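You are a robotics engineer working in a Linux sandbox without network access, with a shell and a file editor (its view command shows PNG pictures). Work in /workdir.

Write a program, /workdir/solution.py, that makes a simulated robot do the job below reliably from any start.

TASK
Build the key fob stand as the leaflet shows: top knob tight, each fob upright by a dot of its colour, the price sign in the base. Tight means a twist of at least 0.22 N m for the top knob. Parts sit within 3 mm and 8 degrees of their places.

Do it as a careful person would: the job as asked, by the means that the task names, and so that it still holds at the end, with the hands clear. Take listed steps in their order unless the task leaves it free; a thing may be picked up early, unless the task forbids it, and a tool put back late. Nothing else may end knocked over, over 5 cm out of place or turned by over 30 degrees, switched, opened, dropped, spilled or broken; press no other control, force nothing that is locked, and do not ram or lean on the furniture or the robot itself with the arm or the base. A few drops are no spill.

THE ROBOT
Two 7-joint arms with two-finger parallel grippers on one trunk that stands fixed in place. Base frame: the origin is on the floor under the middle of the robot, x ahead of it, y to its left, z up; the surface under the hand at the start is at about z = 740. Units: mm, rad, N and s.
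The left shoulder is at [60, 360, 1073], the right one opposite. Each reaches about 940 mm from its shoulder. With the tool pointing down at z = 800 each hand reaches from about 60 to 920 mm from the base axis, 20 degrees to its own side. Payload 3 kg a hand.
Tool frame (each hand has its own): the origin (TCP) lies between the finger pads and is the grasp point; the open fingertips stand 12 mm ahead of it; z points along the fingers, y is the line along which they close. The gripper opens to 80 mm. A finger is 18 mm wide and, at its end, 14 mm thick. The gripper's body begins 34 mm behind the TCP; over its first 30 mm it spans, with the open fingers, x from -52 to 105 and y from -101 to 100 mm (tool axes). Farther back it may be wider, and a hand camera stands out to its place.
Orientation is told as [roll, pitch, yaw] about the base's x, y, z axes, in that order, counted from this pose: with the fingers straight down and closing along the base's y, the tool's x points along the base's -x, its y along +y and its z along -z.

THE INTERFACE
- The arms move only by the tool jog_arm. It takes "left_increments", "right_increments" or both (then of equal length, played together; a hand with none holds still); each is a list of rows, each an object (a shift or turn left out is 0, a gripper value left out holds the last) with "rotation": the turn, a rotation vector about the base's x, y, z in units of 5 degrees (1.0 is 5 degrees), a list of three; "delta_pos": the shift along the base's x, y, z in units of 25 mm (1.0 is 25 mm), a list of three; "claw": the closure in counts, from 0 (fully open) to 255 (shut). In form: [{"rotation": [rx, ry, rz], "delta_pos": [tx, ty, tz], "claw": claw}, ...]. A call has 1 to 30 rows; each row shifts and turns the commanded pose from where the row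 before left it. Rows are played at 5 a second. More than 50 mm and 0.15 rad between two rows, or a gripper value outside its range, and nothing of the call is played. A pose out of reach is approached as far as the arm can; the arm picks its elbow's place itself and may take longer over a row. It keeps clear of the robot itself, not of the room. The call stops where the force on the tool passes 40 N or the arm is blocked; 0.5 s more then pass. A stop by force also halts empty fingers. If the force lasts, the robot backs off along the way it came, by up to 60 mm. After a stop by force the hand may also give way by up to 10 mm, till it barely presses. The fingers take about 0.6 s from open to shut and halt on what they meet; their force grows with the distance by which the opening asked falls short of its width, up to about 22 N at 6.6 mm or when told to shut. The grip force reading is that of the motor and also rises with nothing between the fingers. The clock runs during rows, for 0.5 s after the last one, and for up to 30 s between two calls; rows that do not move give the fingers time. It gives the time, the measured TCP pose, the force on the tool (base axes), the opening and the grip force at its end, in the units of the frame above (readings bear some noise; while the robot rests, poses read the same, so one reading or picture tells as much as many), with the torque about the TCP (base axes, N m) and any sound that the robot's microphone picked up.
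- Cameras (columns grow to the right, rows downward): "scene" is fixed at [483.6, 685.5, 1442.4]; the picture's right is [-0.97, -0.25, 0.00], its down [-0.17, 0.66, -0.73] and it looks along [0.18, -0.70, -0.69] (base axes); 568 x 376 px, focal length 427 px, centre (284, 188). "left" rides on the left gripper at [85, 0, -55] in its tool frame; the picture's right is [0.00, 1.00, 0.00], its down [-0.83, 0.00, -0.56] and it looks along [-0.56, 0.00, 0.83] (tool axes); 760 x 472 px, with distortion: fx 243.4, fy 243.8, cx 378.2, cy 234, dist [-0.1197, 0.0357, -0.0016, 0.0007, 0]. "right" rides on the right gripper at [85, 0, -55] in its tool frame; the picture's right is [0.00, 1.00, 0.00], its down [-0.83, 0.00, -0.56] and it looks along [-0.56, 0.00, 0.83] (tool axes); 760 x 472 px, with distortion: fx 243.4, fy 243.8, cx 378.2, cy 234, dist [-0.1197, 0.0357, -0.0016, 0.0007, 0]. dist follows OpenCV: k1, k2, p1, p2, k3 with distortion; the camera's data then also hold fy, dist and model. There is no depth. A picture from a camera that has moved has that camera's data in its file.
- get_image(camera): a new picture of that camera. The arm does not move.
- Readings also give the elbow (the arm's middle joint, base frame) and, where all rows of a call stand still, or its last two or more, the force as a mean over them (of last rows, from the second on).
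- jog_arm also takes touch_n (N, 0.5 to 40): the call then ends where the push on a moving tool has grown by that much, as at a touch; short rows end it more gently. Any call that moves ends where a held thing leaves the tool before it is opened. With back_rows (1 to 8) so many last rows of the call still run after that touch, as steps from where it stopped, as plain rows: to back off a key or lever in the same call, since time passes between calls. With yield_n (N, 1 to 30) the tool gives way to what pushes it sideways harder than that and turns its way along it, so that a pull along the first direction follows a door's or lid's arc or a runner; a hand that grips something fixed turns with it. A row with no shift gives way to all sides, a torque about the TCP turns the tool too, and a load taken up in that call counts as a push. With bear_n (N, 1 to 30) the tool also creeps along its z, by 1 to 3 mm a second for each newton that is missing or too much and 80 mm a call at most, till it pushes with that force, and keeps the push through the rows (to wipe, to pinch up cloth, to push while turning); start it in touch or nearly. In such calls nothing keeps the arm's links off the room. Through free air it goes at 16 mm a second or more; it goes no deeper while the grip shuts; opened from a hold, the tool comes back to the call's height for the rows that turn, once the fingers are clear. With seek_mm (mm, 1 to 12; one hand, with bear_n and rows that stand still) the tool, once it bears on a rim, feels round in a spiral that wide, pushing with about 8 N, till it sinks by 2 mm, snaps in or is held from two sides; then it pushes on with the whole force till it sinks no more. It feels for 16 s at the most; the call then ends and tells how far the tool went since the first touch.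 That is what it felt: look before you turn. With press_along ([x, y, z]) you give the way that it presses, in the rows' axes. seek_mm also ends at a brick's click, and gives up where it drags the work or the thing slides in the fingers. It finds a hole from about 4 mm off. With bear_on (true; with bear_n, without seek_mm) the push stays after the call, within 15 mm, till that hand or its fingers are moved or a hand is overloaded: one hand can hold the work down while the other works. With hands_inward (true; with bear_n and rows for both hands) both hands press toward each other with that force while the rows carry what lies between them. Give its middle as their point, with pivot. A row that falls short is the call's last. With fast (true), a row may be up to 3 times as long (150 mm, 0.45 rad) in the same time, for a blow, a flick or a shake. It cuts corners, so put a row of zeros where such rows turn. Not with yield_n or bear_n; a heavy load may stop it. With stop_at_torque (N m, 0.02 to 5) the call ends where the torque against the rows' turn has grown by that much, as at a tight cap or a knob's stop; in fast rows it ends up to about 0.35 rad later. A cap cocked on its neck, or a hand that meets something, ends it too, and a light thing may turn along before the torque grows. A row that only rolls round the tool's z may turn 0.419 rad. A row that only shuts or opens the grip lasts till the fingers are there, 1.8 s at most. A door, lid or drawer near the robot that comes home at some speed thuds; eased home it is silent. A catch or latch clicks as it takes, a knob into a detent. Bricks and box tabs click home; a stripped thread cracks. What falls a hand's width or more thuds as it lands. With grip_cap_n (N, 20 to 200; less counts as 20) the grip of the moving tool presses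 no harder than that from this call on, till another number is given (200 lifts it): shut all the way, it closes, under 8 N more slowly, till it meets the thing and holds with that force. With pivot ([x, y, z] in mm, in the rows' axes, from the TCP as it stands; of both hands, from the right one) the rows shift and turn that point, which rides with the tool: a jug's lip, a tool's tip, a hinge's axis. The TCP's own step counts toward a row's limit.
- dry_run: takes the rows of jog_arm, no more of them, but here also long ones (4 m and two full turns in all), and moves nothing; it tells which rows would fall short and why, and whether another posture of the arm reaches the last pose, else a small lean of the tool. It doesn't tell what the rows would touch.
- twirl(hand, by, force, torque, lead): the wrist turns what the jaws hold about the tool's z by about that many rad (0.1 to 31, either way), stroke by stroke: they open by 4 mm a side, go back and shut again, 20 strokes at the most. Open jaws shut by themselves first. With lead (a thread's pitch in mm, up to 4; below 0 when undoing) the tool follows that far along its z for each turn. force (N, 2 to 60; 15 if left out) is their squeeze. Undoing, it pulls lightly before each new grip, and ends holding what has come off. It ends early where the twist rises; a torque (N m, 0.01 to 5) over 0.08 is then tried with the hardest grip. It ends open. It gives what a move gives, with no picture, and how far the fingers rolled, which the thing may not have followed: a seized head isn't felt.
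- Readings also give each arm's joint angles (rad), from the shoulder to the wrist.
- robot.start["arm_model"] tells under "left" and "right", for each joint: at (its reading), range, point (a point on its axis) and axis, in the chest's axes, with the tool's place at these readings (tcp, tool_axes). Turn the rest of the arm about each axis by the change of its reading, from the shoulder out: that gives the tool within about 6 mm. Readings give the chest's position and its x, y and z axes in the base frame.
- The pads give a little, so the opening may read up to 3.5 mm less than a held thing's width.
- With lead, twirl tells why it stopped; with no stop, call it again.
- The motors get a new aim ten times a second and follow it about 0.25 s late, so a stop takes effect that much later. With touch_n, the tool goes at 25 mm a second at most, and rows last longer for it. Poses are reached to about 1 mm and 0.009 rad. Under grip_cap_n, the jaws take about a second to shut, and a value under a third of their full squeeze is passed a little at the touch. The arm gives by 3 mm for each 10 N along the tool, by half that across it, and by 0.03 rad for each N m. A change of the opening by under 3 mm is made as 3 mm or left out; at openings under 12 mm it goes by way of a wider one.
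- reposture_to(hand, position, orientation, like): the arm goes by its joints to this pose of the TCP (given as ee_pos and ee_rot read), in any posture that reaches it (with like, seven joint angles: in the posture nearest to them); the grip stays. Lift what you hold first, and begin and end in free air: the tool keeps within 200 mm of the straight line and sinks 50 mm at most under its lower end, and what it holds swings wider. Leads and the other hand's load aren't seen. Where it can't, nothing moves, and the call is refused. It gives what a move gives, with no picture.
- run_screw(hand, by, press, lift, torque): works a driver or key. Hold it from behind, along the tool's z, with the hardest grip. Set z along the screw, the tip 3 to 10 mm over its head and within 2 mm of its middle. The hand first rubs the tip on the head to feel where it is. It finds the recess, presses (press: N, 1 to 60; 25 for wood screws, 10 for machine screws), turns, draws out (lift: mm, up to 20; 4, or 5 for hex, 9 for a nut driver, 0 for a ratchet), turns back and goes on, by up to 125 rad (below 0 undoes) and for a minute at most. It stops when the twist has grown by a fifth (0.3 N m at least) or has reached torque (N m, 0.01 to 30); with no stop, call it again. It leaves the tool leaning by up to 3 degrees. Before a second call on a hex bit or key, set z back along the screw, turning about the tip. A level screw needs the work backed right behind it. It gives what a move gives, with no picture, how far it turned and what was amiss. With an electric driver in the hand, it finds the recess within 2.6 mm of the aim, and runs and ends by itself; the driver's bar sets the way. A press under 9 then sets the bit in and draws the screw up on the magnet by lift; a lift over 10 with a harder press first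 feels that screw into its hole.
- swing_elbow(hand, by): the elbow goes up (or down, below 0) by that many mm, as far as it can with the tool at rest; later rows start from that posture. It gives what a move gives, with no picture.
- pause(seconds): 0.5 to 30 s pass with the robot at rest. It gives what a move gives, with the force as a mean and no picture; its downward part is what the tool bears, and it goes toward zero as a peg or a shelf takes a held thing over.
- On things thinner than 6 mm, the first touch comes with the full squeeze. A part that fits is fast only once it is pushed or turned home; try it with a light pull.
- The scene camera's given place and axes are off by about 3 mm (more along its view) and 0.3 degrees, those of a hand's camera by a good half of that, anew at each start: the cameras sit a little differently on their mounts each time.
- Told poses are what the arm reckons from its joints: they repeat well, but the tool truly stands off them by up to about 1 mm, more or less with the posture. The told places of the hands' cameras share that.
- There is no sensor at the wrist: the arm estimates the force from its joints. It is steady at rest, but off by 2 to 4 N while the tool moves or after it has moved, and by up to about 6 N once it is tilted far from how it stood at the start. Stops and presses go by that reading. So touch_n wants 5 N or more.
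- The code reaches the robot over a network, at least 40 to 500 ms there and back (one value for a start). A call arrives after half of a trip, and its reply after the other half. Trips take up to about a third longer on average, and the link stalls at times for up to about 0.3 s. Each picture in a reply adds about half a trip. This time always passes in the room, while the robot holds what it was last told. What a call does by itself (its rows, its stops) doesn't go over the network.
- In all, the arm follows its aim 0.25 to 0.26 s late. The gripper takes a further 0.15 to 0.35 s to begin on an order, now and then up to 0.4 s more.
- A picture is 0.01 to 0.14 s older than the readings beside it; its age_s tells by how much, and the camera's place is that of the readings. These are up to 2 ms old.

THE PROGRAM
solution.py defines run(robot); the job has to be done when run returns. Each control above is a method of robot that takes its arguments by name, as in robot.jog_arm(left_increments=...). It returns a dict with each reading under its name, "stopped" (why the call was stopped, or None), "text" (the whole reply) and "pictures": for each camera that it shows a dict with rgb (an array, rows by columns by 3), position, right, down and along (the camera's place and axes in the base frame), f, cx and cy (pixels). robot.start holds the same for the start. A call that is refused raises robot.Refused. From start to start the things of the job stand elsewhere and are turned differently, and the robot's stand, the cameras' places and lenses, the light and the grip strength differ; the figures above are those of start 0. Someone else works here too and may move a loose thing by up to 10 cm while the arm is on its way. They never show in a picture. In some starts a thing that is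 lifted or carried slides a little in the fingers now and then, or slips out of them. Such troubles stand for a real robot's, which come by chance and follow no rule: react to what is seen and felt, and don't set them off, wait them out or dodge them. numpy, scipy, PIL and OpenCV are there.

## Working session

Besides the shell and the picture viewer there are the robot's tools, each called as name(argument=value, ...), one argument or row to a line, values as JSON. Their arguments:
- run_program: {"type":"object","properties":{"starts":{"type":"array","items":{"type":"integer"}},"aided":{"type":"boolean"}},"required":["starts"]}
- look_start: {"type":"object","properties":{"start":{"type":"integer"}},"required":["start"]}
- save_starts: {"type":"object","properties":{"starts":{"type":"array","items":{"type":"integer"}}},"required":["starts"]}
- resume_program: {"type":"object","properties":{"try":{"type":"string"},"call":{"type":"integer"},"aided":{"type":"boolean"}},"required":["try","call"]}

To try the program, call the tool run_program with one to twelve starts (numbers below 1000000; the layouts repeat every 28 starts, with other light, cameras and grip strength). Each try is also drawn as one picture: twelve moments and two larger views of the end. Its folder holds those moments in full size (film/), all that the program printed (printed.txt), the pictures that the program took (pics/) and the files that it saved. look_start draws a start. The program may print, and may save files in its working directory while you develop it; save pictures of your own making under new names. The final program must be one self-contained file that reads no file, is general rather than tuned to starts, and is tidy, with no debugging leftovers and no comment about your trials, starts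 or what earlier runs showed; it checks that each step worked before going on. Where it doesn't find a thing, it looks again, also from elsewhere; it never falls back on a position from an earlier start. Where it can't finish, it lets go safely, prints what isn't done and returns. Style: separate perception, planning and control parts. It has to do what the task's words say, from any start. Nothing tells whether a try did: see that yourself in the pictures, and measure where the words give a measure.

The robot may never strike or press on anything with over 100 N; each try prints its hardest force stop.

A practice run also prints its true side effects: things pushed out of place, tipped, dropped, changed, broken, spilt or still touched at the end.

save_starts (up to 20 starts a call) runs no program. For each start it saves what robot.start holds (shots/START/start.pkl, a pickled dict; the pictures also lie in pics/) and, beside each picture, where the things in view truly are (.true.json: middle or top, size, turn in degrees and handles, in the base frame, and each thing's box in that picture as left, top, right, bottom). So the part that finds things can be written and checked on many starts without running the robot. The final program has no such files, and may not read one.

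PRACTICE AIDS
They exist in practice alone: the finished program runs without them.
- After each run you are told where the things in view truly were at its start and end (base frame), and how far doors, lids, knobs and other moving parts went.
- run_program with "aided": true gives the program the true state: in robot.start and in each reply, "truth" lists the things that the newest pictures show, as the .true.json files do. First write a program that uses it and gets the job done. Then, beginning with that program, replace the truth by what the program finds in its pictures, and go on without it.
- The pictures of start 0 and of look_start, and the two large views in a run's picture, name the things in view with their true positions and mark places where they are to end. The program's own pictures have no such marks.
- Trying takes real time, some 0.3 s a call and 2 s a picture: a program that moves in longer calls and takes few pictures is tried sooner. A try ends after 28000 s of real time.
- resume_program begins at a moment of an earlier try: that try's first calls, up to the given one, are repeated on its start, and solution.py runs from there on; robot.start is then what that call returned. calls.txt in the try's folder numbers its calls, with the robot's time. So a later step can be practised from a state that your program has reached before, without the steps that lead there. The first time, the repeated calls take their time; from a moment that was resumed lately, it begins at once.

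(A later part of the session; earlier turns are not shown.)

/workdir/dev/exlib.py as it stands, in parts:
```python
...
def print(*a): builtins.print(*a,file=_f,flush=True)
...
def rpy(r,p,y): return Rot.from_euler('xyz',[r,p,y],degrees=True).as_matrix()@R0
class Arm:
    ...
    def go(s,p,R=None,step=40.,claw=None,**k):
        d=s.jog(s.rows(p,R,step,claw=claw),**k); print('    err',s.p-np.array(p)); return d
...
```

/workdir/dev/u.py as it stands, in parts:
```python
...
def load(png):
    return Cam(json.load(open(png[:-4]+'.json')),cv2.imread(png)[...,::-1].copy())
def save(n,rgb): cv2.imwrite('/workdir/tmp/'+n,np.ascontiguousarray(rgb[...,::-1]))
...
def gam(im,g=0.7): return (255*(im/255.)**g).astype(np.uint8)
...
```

```bash
cd /workdir && cat dev/u.py dev/exlib.py dev/ex6.py
```

```text
import numpy as np, cv2, json, pickle, glob, os
np.set_printoptions(precision=2,suppress=True,linewidth=200)
class Cam:
    def __init__(s,d,rgb=None):
        s.p=np.array(d['position'],float)
        R=np.array([d['right'],d['down'],d['along']],float)
        U,_,V=np.linalg.svd(R); s.R=U@V
        s.K=np.array([[d['f'],0,d['cx']],[0,d.get('fy',d['f']),d['cy']],[0,0,1.]])
        s.dist=np.array(d.get('dist',[0,0,0,0,0]),float)
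        s.rgb=d.get('rgb',rgb)
    def proj(s,P):
        P=np.asarray(P,float); q=(P-s.p)@s.R.T
        x=q[...,0]/q[...,2]; y=q[...,1]/q[...,2]; r2=x*x+y*y
        k1,k2,p1,p2,k3=s.dist; g=1+k1*r2+k2*r2*r2+k3*r2**3
        xd=x*g+2*p1*x*y+p2*(r2+2*x*x); yd=y*g+p1*(r2+2*y*y)+2*p2*x*y
        return np.stack([xd*s.K[0,0]+s.K[0,2],yd*s.K[1,1]+s.K[1,2]],-1)
    def ray(s,uv):
        uv=np.asarray(uv,float); n=cv2.undistortPointsIter(uv.reshape(-1,1,2),s.K,s.dist,None,None,(3,50,1e-9)).reshape(-1,2)
        d=np.c_[n,np.ones(len(n))]@s.R; d/=np.linalg.norm(d,axis=1)[:,None]
        return d.reshape(uv.shape[:-1]+(3,))
    def hit(s,uv,z):
        d=s.ray(uv); t=(z-s.p[2])/d[...,2]; return s.p+d*t[...,None]
    def warp(s,O,ex,ey,w,h,res):
        a,b=np.meshgrid(np.arange(int(w/res))*res,np.arange(int(h/res))*res)
        P=np.asarray(O)+a[...,None]*np.asarray(ex)+b[...,None]*np.asarray(ey)
        uv=s.proj(P).astype(np.float32)
        return cv2.remap(s.rgb,uv[...,0],uv[...,1],cv2.INTER_CUBIC)
def load(png):
    return Cam(json.load(open(png[:-4]+'.json')),cv2.imread(png)[...,::-1].copy())
def save(n,rgb): cv2.imwrite('/workdir/tmp/'+n,np.ascontiguousarray(rgb[...,::-1]))
def tri(cams,uvs):
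    A=np.zeros((3,3));b=np.zeros(3)
    for c,uv in zip(cams,uvs):
        d=c.ray(np.array(uv,float)); M=np.eye(3)-np.outer(d,d); A+=M; b+=M@c.p
    return np.linalg.solve(A,b)
import copy
from scipy.spatial.transform import Rotation as Rot
def corr(c,m):
    m=np.array(m,float); c=copy.copy(c); c.p=c.p+c.R.T@m[:3]; c.R=Rot.from_rotvec(m[3:]/1000).as_matrix().T@c.R; return c
def gam(im,g=0.7): return (255*(im/255.)**g).astype(np.uint8)
def patch(c,ctr,yaw,w,h,res,grid=5,ey=None):
    a=np.radians(yaw); ex=np.array([np.cos(a),np.sin(a),0]); ey=np.array([-np.sin(a),np.cos(a),0]) if ey is None else np.array(ey,float)
    im=gam(c.warp(np.array(ctr)-ex*w/2-ey*h/2,ex,ey,w,h,res))
    if grid:
        for x in np.arange(-(w/2//grid)*grid,w/2,grid):
            for y in np.arange(-(h/2//grid)*grid,h/2,grid):
                cv2.circle(im,(int(round((x+w/2)/res)),int(round((y+h/2)/res))),2 if x==0 and y==0 else 1,(255,0,0),-1)
    return im
import numpy as np, time, pickle
from scipy.spatial.transform import Rotation as Rot
np.set_printoptions(precision=2,suppress=True,linewidth=200)
_f=open('log.txt','w')
import builtins
def print(*a): builtins.print(*a,file=_f,flush=True)
R0=np.diag([-1.,1,-1])
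def rpy(r,p,y): return Rot.from_euler('xyz',[r,p,y],degrees=True).as_matrix()@R0
class Arm:
    def __init__(s,robot,side):
        s.r=robot; s.side=side; s.upd(robot.start); s.sync()
    def sync(s): s.cp=s.p.copy(); s.cR=s.R.copy()
    def upd(s,d):
        s.d=d
        s.p=np.array(d[s.side+'_ee_pos']); s.R=Rot.from_euler('xyz',d[s.side+'_ee_rot']).as_matrix()@R0
        s.F=np.array(d[s.side+'_contact_force']); s.T=np.array(d[s.side+'_wrist_torque']); s.w=d[s.side+'_width']; s.q=np.array(d[s.side+'_joint angles'])
    def rows(s,p,R=None,step=40.,astep=0.13,claw=None):
        R=s.cR if R is None else R
        dp=np.array(p,float)-s.cp; rv=Rot.from_matrix(R@s.cR.T).as_rotvec(); s.cp=np.array(p,float); s.cR=R
        n=max(1,int(np.ceil(max(np.linalg.norm(dp)/step,np.linalg.norm(rv)/astep))))
        row={'delta_pos':list(dp/n/25),'rotation':list(np.degrees(rv)/n/5)}
        if claw is not None: row['claw']=claw
        return [dict(row) for _ in range(n)]
    def jog(s,rows,**k):
        for i in range(0,len(rows),30):
            t=time.time()
            d=s.r.jog_arm(**{s.side+'_increments':rows[i:i+30]},**k); s.upd(d)
            print(s.side,'t',d['t'],'p',s.p,'rot',np.degrees(d[s.side+'_ee_rot']),'F',s.F,'T',s.T,'w',s.w,'g',d[s.side+'_grasp_force'],'stop',d['stopped'],list(d['pictures']),'%.1fs'%(time.time()-t))
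            s.extra(d)
            if d['stopped'] or 'bear_n' in k: s.sync(); break
        return d
    def extra(s,d):
        for k in d:
            if not(k.startswith('left') or k.startswith('right') or k.startswith('chest') or k in('t','text','stopped','pictures')): print('      +',k,d[k])
        for l in d['text'].split('\n'):
            if l.split(':')[0] not in d: print('      >',l)
    def fine(s,p,R,n=3):
        s.go(p,R)
        for i in range(n):
            if np.linalg.norm(s.p-p)<0.25: break
            s.go(p,R)
    def twirl(s,**k):
        d=s.r.twirl(hand=s.side,**k); s.upd(d); s.sync(); print('twirl',k,'t',d['t'],s.p,np.degrees(d[s.side+'_ee_rot']),s.F,s.T,s.w,d['stopped']); s.extra(d); return d
    def go(s,p,R=None,step=40.,claw=None,**k):
        d=s.jog(s.rows(p,R,step,claw=claw),**k); print('    err',s.p-np.array(p)); return d
    def grip(s,w):
        return s.jog([{'claw':int(round(255*(1-w/80)))}])
    def pic(s,cam=None):
        t=time.time(); d=s.r.get_image(camera=cam or s.side); print('pic %.1fs'%(time.time()-t)); return d
    def look(s,campos,R):
        s.go(np.array(campos)-R@np.array([85.,0,-55]),R); return s.pic()
def run(robot):
    L=Arm(robot,'left'); A=Arm(robot,'right')
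    A.go([520,-400,1100],rpy(0,12,0)); A.pic()
    L.go([580,130,1100],rpy(0,12,0)); L.pic()
    L.go([520,430,1100],rpy(0,12,0)); L.pic()
    A.go([580,-110,1100],rpy(0,12,0)); A.pic()
```

```bash
cd /workdir && ls pics shots/0 shots/0/pics runs/003_start16/pics start0/pics; cat shots/0/pics/000_scene.true.json | head -c 5000; echo; cat dev/ex2.py dev/ex3.py dev/ex4.py dev/ex5.py; python3 -c "
import pickle
d=pickle.load(open('shots/0/start.pkl','rb'))
for k,v in d.items():
    if k not in('pictures','text'): print(k,v)
"
```

```text
pics:

runs/003_start16/pics:
000_scene.png

shots/0:
pics
start.pkl

shots/0/pics:
000_left.json
000_left.png
000_left.true.json
000_right.json
000_right.png
000_right.true.json
000_scene.json
000_scene.png
000_scene.true.json

start0/pics:
000_left.json
000_left.png
000_right.json
000_right.png
000_scene.json
000_scene.png
{"time_s": 0.0, "things": [{"name": "stand base", "centre": [710.0, -51.0, 847.0], "size": [150.0, 210.0, 215.0], "yaw": -104.0, "tilt": 0, "foot_top_z": [740.0, 955.0], "box": [216, 99, 323, 214]}, {"name": "short sleeve", "centre": [552.0, -41.0, 750.0], "size": [32.0, 32.0, 20.0], "yaw": -76.0, "tilt": 0, "foot_top_z": [740.0, 760.0], "box": [327, 182, 341, 198]}, {"name": "long sleeve", "centre": [588.0, 247.0, 767.0], "size": [32.0, 32.0, 54.0], "yaw": -62.0, "tilt": 0, "foot_top_z": [740.0, 794.0], "box": [281, 268, 298, 299]}, {"name": "orange sleeve", "centre": [688.0, 358.0, 762.0], "size": [32.0, 32.0, 44.0], "yaw": -148.0, "tilt": 0, "foot_top_z": [740.0, 784.0], "box": [206, 311, 227, 340]}, {"name": "large tier", "centre": [770.0, 176.0, 755.0], "size": [190.0, 190.0, 30.0], "yaw": -16.0, "tilt": 0, "foot_top_z": [740.0, 770.0], "box": [165, 207, 259, 283]}, {"name": "small tier", "centre": [770.0, -241.0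, 755.0], "size": [112.0, 112.0, 30.0], "yaw": -121.0, "tilt": 0, "foot_top_z": [740.0, 770.0], "box": [248, 120, 285, 143]}, {"name": "red key fob", "centre": [528.0, -184.0, 778.0], "size": [28.0, 7.0, 68.0], "yaw": -104.0, "tilt": 0, "foot_top_z": [744.0, 812.0], "box": [350, 134, 358, 157]}, {"name": "blue key fob", "centre": [514.0, -244.0, 778.0], "size": [28.0, 7.0, 68.0], "yaw": -104.0, "tilt": 0, "foot_top_z": [744.0, 812.0], "box": [359, 121, 366, 144]}, {"name": "red key fob", "centre": [567.0, -194.0, 778.0], "size": [28.0, 7.0, 68.0], "yaw": -104.0, "tilt": 0, "foot_top_z": [744.0, 812.0], "box": [335, 129, 343, 152]}, {"name": "blue key fob", "centre": [552.0, -254.0, 778.0], "size": [28.0, 7.0, 68.0], "yaw": -104.0, "tilt": 0, "foot_top_z": [744.0, 812.0], "box": [345, 117, 352, 139]}, {"name": "red key fob", "centre": [606.0, -203.0, 778.0], "size": [28.0, 7.0, 68.0], "yaw": -104.0, "tilt": 0, "foot_top_z": [744.0, 812.0], "box": [321, 125, 329, 148]}, {"name": "blue key fob", "centre": [591.0, -263.0, 778.0], "size": [28.0, 7.0, 68.0], "yaw": -104.0, "tilt": 0, "foot_top_z": [744.0, 812.0], "box": [331, 113, 338, 135]}, {"name": "red key fob", "centre": [645.0, -213.0, 778.0], "size": [28.0, 7.0, 68.0], "yaw": -104.0, "tilt": 0, "foot_top_z": [744.0, 812.0], "box": [308, 121, 315, 143]}, {"name": "blue key fob", "centre": [630.0, -273.0, 778.0], "size": [28.0, 7.0, 68.0], "yaw": -104.0, "tilt": 0, "foot_top_z": [744.0, 812.0], "box": [318, 109, 325, 131]}, {"name": "green key fob", "centre": [499.0, -305.0, 778.0], "size": [28.0, 7.0, 68.0], "yaw": -104.0, "tilt": 0, "foot_top_z": [744.0, 812.0], "box": [367, 110, 374, 132]}, {"name": "green key fob", "centre": [538.0, -314.0, 778.0], "size": [28.0, 7.0, 68.0], "yaw": -104.0, "tilt": 0, "foot_top_z": [744.0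, 812.0], "box": [353, 107, 360, 127]}]}
LOG=[]
def run(robot):
    L=Arm(robot,'left'); Rr=Arm(robot,'right')
    def pic(a,tag):
        d=a.pic(); p=d['pictures'][a.side]
        LOG.append(dict(tag=tag,side=a.side,pic=p,Lp=L.p,LR=L.R,Rp=Rr.p,RR=Rr.R,q=a.q,w=a.w))
    L.go([520,120,1050])
    Rr.go([520,-300,1100],rpy(0,-45,90))
    R=rpy(0,-45,90)
    Rr.go(np.array([520,-150,1100])-R@np.array([85.,0,-55]),R); pic(Rr,'side')
    L.grip(30); pic(Rr,'side30')
    L.go([520,60,1050],rpy(0,0,-90)); pic(Rr,'back')
    L.go([520,60,1050],rpy(0,0,0)+0) if 0 else None
    L.go([520,120,1050],rpy(0,0,-45)); pic(Rr,'diag')
    L.go([520,120,1050],rpy(0,0,45)); pic(Rr,'diag2')
    L.go([520,120,1050],rpy(0,0,90)); pic(Rr,'front')
    L.go([560,250,1050],rpy(0,0,0),claw=0)
    Rr.go([520,-300,1100],rpy(0,0,0))
    # calibration set over the large tier
    L.go([696,130,1000],rpy(0,0,0))
    for z in (980,):
        for yaw in (-180,-135,-90,-45,0,45,90):
            if yaw==-180: L.go([696,99,z],rpy(0,0,-90))
            L.go([696,99,z],rpy(0,0,yaw)); pic(L,'cal')
    L.go([696,99,980],rpy(0,0,0))
    for z in (900,850,800,785):
        L.go([696,99,z],rpy(0,0,0)); pic(L,'cal')
    L.go([696,99,850],rpy(0,0,0))
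    L.go([696,99,850],rpy(0,25,0)); pic(L,'cal')
    L.go([696,99,870],rpy(0,-25,0)); pic(L,'cal')
    L.go([696,99,900],rpy(-20,0,0)); pic(L,'cal')
    L.go([696,99,900],rpy(0,0,0))
    L.go([560,99,850],rpy(0,0,0)); pic(L,'knob')
    L.go([540,160,850],rpy(0,0,0)); pic(L,'knob')
    L.go([698,300,830],rpy(0,0,0)); pic(L,'short')
    L.go([600,300,1000],rpy(0,0,0))
    Rr.go([760,-380,950],rpy(0,0,90))
    Rr.go([740,-400,850],rpy(0,0,170)); pic(Rr,'signback')
    Rr.go([700,-400,1000],rpy(0,0,90))
    pickle.dump(LOG,open('log.pkl','wb'))
def run(robot):
    L=Arm(robot,'left'); Rr=Arm(robot,'right')
    L.go([650,250,1000])
    for k in range(2): L.jog([{}])
    d=robot.pause(seconds=1.0); L.upd(d); print('pause',L.p,L.F)
    for k in range(6): L.jog([{'delta_pos':[0.3/25,0,0]}])
    for k in range(6): L.jog([{'delta_pos':[-0.3/25,0,0]}])
    print(robot.dry_run(left_increments=[{'delta_pos':[4,0,0]},{'delta_pos':[4,0,0]},{'delta_pos':[4,0,0]},{'delta_pos':[-12,0,0],'rotation':[0,0,30]}]))
    post=np.array([703.5,-113.]); yawB=-3
    for yw in (0,70):
        Rr.go([*post,1000],rpy(0,0,yw)); Rr.go([*post,968],rpy(0,0,yw)); Rr.pic()
    Rr.go([*post,1000],rpy(0,0,0))
    Rr.go([500,-380,1050],rpy(0,0,0))
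    def stack(A,xy,ztop,h,dz,y0,y1,tilt,zrel,park):
        Rp=rpy(0,tilt,y0); Rq=rpy(0,tilt,y1); zg=ztop+dz
        A.go([*xy,1020],Rp,claw=80); A.go([*xy,zg+40],Rp); A.fine(np.array([*xy,zg]),Rp); A.pic()
        A.jog([{'claw':255}]); A.jog([{}]*3); A.pic()
        zb=962+h+dz
        A.go([*xy,zb],Rp); A.jog([{}]*3); A.go([*post,zb],Rq); A.fine(np.array([*post,947+h+dz]),Rq); A.pic()
        d=A.go([*post,930+h+dz],Rq,touch_n=6)
        if d['stopped']:
            A.pic()
            A.jog([{}]*5,bear_n=8,seek_mm=4,press_along=[0,0,-1])
        d=A.go([*A.p[:2],zrel],A.R,touch_n=10); A.pic()
        A.jog([{'claw':100}]); A.jog([{}]*2); A.pic()
        A.go([*post,1030],Rq); A.go(park,rpy(0,0,0))
    stack(L,(698.3,306),760,20,-2,-30,-30,-15,932,[600,250,1050])
    stack(L,(696.3,99.1),770,30,1,-18.75,-3,-15,932,[600,250,1050])
    stack(Rr,(508,-76),794,54,-2,20,20,0,928,[500,-380,1050])
    stack(Rr,(776.3,-295.2),770,30,0,-3.66,-3,0,926,[500,-380,1050])
    stack(L,(548.7,163),784,44,-4,-30,-30,-15,938,[600,250,1050])
    L.go([531,76,850],claw=80); L.pic(); L.go([531,76,755]); L.pic(); L.jog([{'claw':255}]); L.go([531,76,850]); L.pic()
def run(robot):
    L=Arm(robot,'left'); A=Arm(robot,'right')
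    post=np.array([703.3,-113.])
    R=rpy(0,0,40)
    A.go([500,-150,1050],R,claw=80); A.go([531,76,1000],R); A.go([531,76,850],R); A.pic(); A.go([531,76,755]); A.jog([{'claw':255}]); A.go([531,76,1000]); A.pic()
    A.go([*post,1000]); A.go([*post,975]); A.pic()
    A.go([*post,955],touch_n=5); A.pic()
    A.jog([{}]*3,bear_n=5)
    for k in range(3):
        A.jog([{'rotation':[0,0,-4.5]}]*2,bear_n=4,stop_at_torque=0.15)
    A.pic()
    for k in range(3):
        d=A.twirl(by=31,force=30,torque=0.3,lead=1.0); A.pic()
        if 'twist' in d['text'] or 'tight' in d['text']: break
def run(robot):
    A=Arm(robot,'right')
    post=np.array([702.,-114.])
    A.go([*post,1010],claw=130); A.go([600,-200,1000],rpy(0,0,0))
    def fob(xy,ang,r,ztop,y):
        R=rpy(0,-22,-4); g=np.array([*xy,782.])
        A.go(g+[0,0,150],R,claw=125); A.go(g+[0,0,50],R); A.pic(); A.go(g,R,touch_n=6); A.pic(); A.jog([{'claw':255}]); A.pic()
        A.go(g+[0,0,30],R); A.go(g+[0,0,150],R); A.pic()
        a=np.radians(ang); u=np.array([np.cos(a),np.sin(a),0]); s=np.array([*post,ztop])+r*u; R=rpy(0,-22,ang-180)
        A.go(s+u*50+[0,0,130],R); A.go(s+[0,0,38+25],R); A.go(s+[0,0,38+4],R); A.pic()
        d=A.go(s+[0,0,38-14],R,touch_n=5); A.pic()
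        A.jog([{'claw':125}]); A.pic(); A.go(s+u*20+[0,0,38+40],R); A.go(s+u*60+[0,0,38+90],R); A.pic()
    fob((530,-263),176,75.7,800,0)
    fob((570,-265.8),266,75.7,800,0)
    fob((520.5,-387),176,40,884,0)
    R=rpy(0,0,41+90)
    A.go([620,-150,1020],rpy(0,0,0),claw=80); A.go([*post,1020],R); A.go([*post,958],R); A.jog([{'claw':255}]); A.pic()
    for k in range(8): A.go([*post,958],rpy(0,0,131-1.5*(k+1)))
    for k in range(2): A.go([*post,958],rpy(0,0,119-20*(k+1)))
    A.pic()
    R=A.cR
    for k in range(8): A.go([*post,958+2*(k+1)],R)
    A.pic()
    A.go([*post,974],rpy(0,0,41)); A.go([690,-30,974],step=15); A.pic()
    A.go([690,-30,955],touch_n=12); A.jog([{'claw':80}]); A.pic(); A.go([690,-30,1050]); A.pic()
stopped None
t 0.0
left_ee_pos [617.6, 133.5, 1069.2]
left_ee_rot [0.0, 0.0, 0.0]
left_contact_force [0.0, 0.0, 0.0]
left_wrist_torque [0.0, 0.0, 0.0]
left_width 79.9
left_grasp_force 0.2
left_joint angles [0.311, 0.164, 0.08, 1.864, -0.014, 1.114, 0.396]
left_elbow [184.0, 313.0, 1371.0]
right_ee_pos [463.6, -257.9, 1008.0]
right_ee_rot [0.0, 0.0, 0.0]
right_contact_force [0.0, 0.0, 0.0]
right_wrist_torque [0.0, 0.0, 0.0]
right_width 79.9
right_grasp_force 0.0
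right_joint angles [0.112, -0.316, 0.136, 2.583, 0.056, 0.873, 0.206]
right_elbow [37.9, -351.0, 1399.0]
chest position [-0.0, -0.0, 1072.9]
chest axes [[1.0, 0.0002, 0.0], [-0.0002, 1.0, 0.0], [0.0, 0.0, 1.0]]
arm_model {'left': {'at': [0.31049, 0.16354, 0.08011, 1.86471, -0.01466, 1.11335, 0.39584], 'range': [[-2.86234, 2.86234], [-1.72788, 1.72788], [-2.86234, 2.86234], [0.10472, 3.03687], [-2.86234, 2.86234], [-0.57596, 3.12414], [-3.64774, 2.07694]], 'point': [[60.0, 360.0, 0.0], [60.0, 360.0, 0.0], [109.0, 344.3, 311.8], [184.2, 313.2, 298.4], [536.2, 167.4, 203.1], [536.2, 167.4, 203.1], [617.5, 133.4, 96.2]], 'axis': [[0.0, 0.0, -1.0], [0.3056, 0.9522, 0.0], [-0.1549, 0.0497, -0.9867], [0.3797, 0.925, -0.013], [-0.8281, 0.3461, 0.441], [0.3857, 0.9226, 0.0002], [-0.0008, 0.0002, 1.0]], 'slides': [False, False, False, False, False, False, False], 'tcp': [617.6, 133.4, -3.8], 'tool_axes': [[-1.0, 0.0001, -0.0008], [0.0001, 1.0, -0.0002], [0.0008, -0.0002, -1.0]]}, 'right': {'at': [0.11188, -0.3159, 0.13579, 2.58291, 0.05533, 0.87197, 0.20508], 'range': [[-2.86234, 2.86234], [-1.72788, 1.72788], [-2.86234, 2.86234], [0.10472, 3.03687], [-2.86234, 2.86234], [-0.57596, 3.12414], [-3.64774, 2.07694]], 'point': [[60.0, -360.0, 0.0], [60.0, -360.0, 0.0], [-37.6, -371.0, 300.4], [38.4, -351.2, 325.8], [377.2, -275.9, 142.0], [377.2, -275.9, 142.0], [463.5, -257.9, 35.1]], 'axis': [[0.0, 0.0, 1.0], [-0.1117, 0.9937, 0.0], [-0.3088, -0.0347, 0.9505], [-0.2384, 0.9702, -0.042], [0.7499, 0.1564, -0.6428], [-0.204, 0.979, 0.0003], [0.0006, 0.0005, -1.0]], 'slides': [False, False, False, False, False, False, False], 'tcp': [463.5, -257.8, -64.9], 'tool_axes': [[-1.0, -0.0003, -0.0006], [-0.0003, 1.0, 0.0005], [0.0006, 0.0005, -1.0]]}}
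```

View /workdir/start0/pics/000_scene.png

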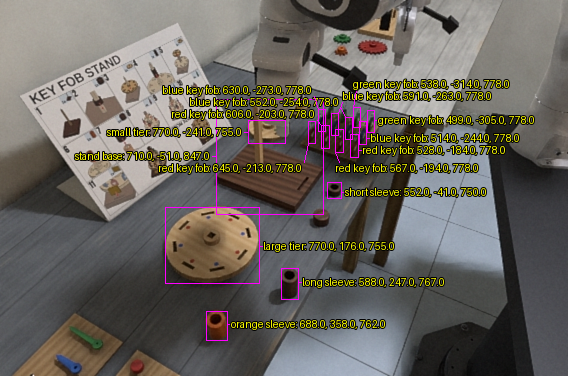

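View /workdir/runs/008_start3/film.png

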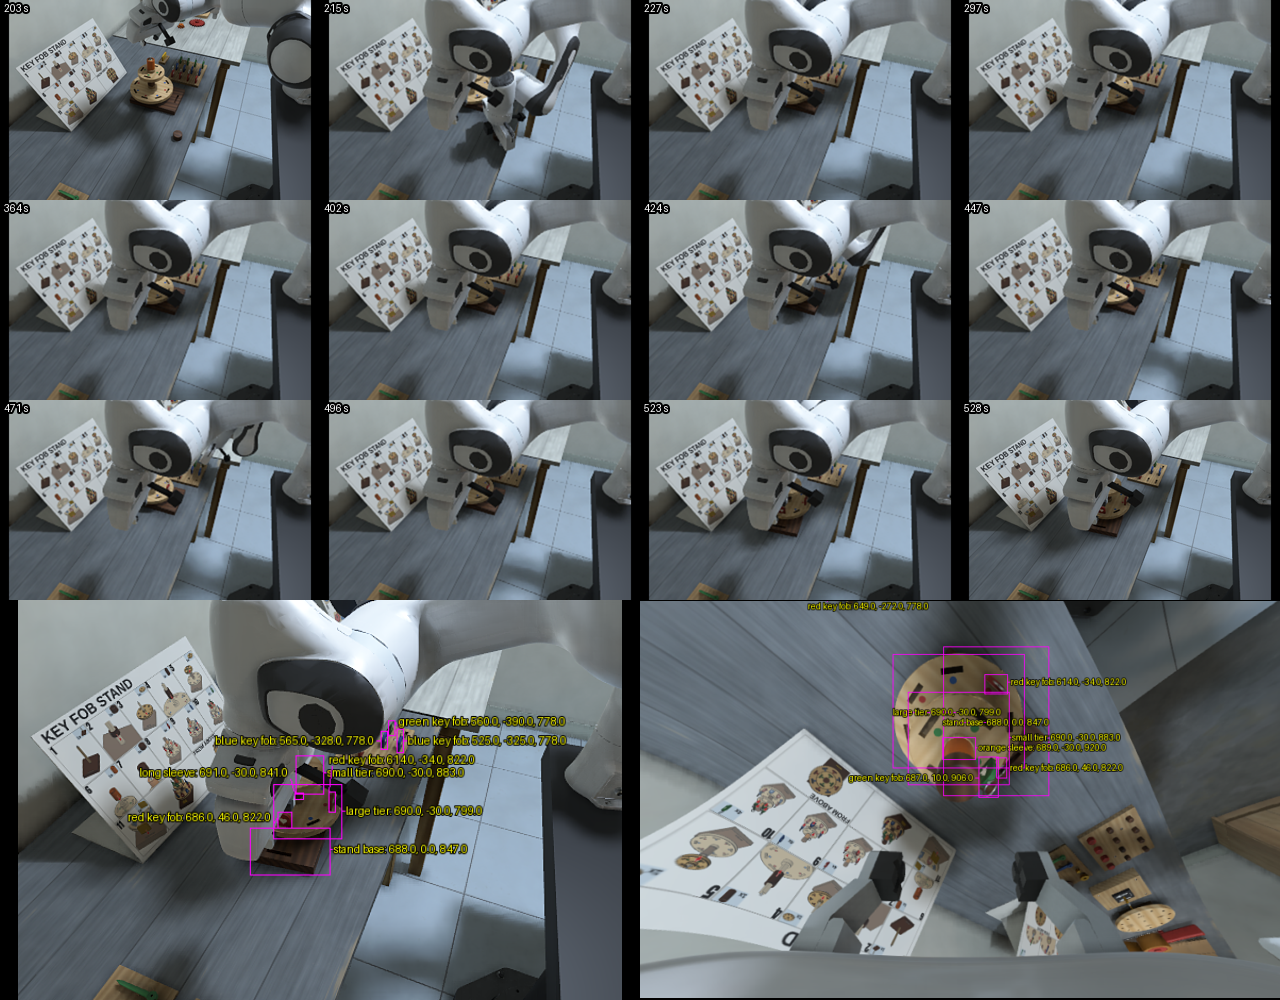

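```bash
cd /workdir && cat > dev/t1.py <<'E'
import sys; sys.path.insert(0,'dev')
from u import *
ims=[]
for s,side in ((3,'left'),(3,'right'),(7,'left'),(12,'right')):
    c=load(f'shots/{s}/pics/000_{side}.png')
    im=c.rgb[280:420,190:570]
    ims.append(cv2.resize(gam(im,0.6),None,fx=3,fy=3,interpolation=cv2.INTER_CUBIC))
save('a.png',np.vstack(ims[:3]))
L=pickle.load(open('runs/005_start3/log.pkl','rb'))
print([(i,l['tag'],l['side'],round(l['w'],1)) for i,l in enumerate(L)])
print({k:v for k,v in L[0]['pic'].items() if k!='rgb'})
E
python3 dev/t1.py; df -h /workdir | tail -1; free -g | head -2
```

```text
[(0, 'side', 'right', 80.0), (1, 'side30', 'right', 80.0), (2, 'back', 'right', 80.0), (3, 'diag', 'right', 80.0), (4, 'diag2', 'right', 80.0), (5, 'front', 'right', 80.0), (6, 'cal', 'left', 79.8), (7, 'cal', 'left', 79.8), (8, 'cal', 'left', 79.8), (9, 'cal', 'left', 79.8), (10, 'cal', 'left', 79.8), (11, 'cal', 'left', 79.8), (12, 'cal', 'left', 79.8), (13, 'cal', 'left', 79.8), (14, 'cal', 'left', 79.8), (15, 'cal', 'left', 79.8), (16, 'cal', 'left', 79.8), (17, 'cal', 'left', 79.8), (18, 'cal', 'left', 79.8), (19, 'cal', 'left', 79.8), (20, 'knob', 'left', 79.8), (21, 'knob', 'left', 79.8), (22, 'short', 'left', 79.8), (23, 'signback', 'right', 80.0)]
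{'position': array([ 518.6, -151.1, 1099.8]), 'right': array([-1., -0.,  0.]), 'down': array([0.  , 0.19, 0.98]), 'along': array([-0.  ,  0.98, -0.19]), 'f': 243.4, 'cx': 378.2, 'cy': 234.0, 'fy': 243.8, 'dist': array([-0.12,  0.04, -0.  ,  0.  ,  0.  ]), 'model': 'radial', 'age_s': 0.054}
/dev/vda        252G  1.6G   80G   2% /
               total        used        free      shared  buff/cache   available
Mem:               3           0           3           0           0           3
```

View /workdir/tmp/a.png

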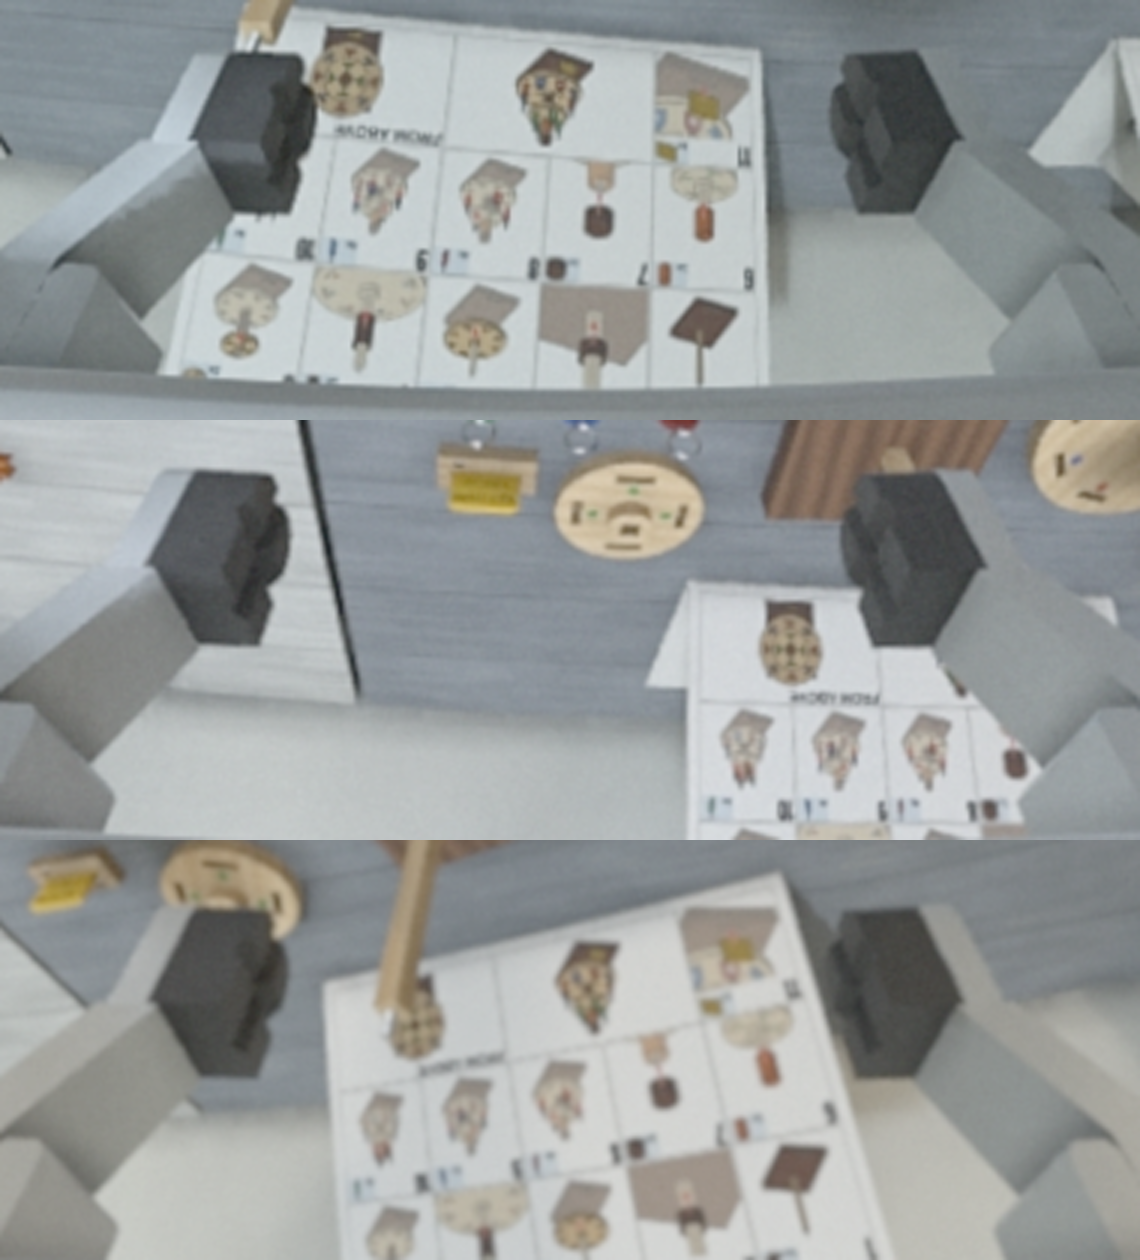

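```bash
cd /workdir && python3 -c "
import pickle,numpy as np
A=[]
for s in range(28):
    d=pickle.load(open(f'shots/{s}/start.pkl','rb'))
    A.append(d['left_ee_pos']+d['right_ee_pos']+d['left_ee_rot']+d['right_ee_rot']+d['chest position']+[d['left_width']])
A=np.array(A);np.set_printoptions(suppress=True,linewidth=200);print(A.min(0));print(A.max(0))
"
cat > dev/ex7.py <<'E'
def run(robot):
    L=Arm(robot,'left'); A=Arm(robot,'right'); LOG=[]
    def pic(a,tag):
        p=a.pic()['pictures'][a.side]; LOG.append(dict(tag=tag,side=a.side,pic=p,p=a.p,R=a.R,q=a.q,w=a.w))
    R=rpy(0,0,0)
    L.go([540,470,1080],R); pic(L,'survey')
    for p in ((540,-130,1080),(700,-70,1050),(740,-330,1050),(540,-430,1080)): A.go(p,R); pic(A,'survey')
    for p in ((740,400,1050),(700,130,1050),(540,170,1080)): L.go(p,R); pic(L,'survey')
    pickle.dump(LOG,open('log.pkl','wb'))
E
cat dev/exlib.py dev/ex7.py > solution.py
```

```text
[ 407.3     20.2   1000.4    306.3   -699.9    995.3      0.      -0.002   -0.002    0.      -0.002   -0.002   -0.1     -0.1   1072.8     79.9  ]
[ 638.5    354.1   1095.1    655.7    -24.7   1096.7      0.       0.002    0.002    0.002    0.002    0.002    0.2      0.2   1073.2     80.2  ]
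```

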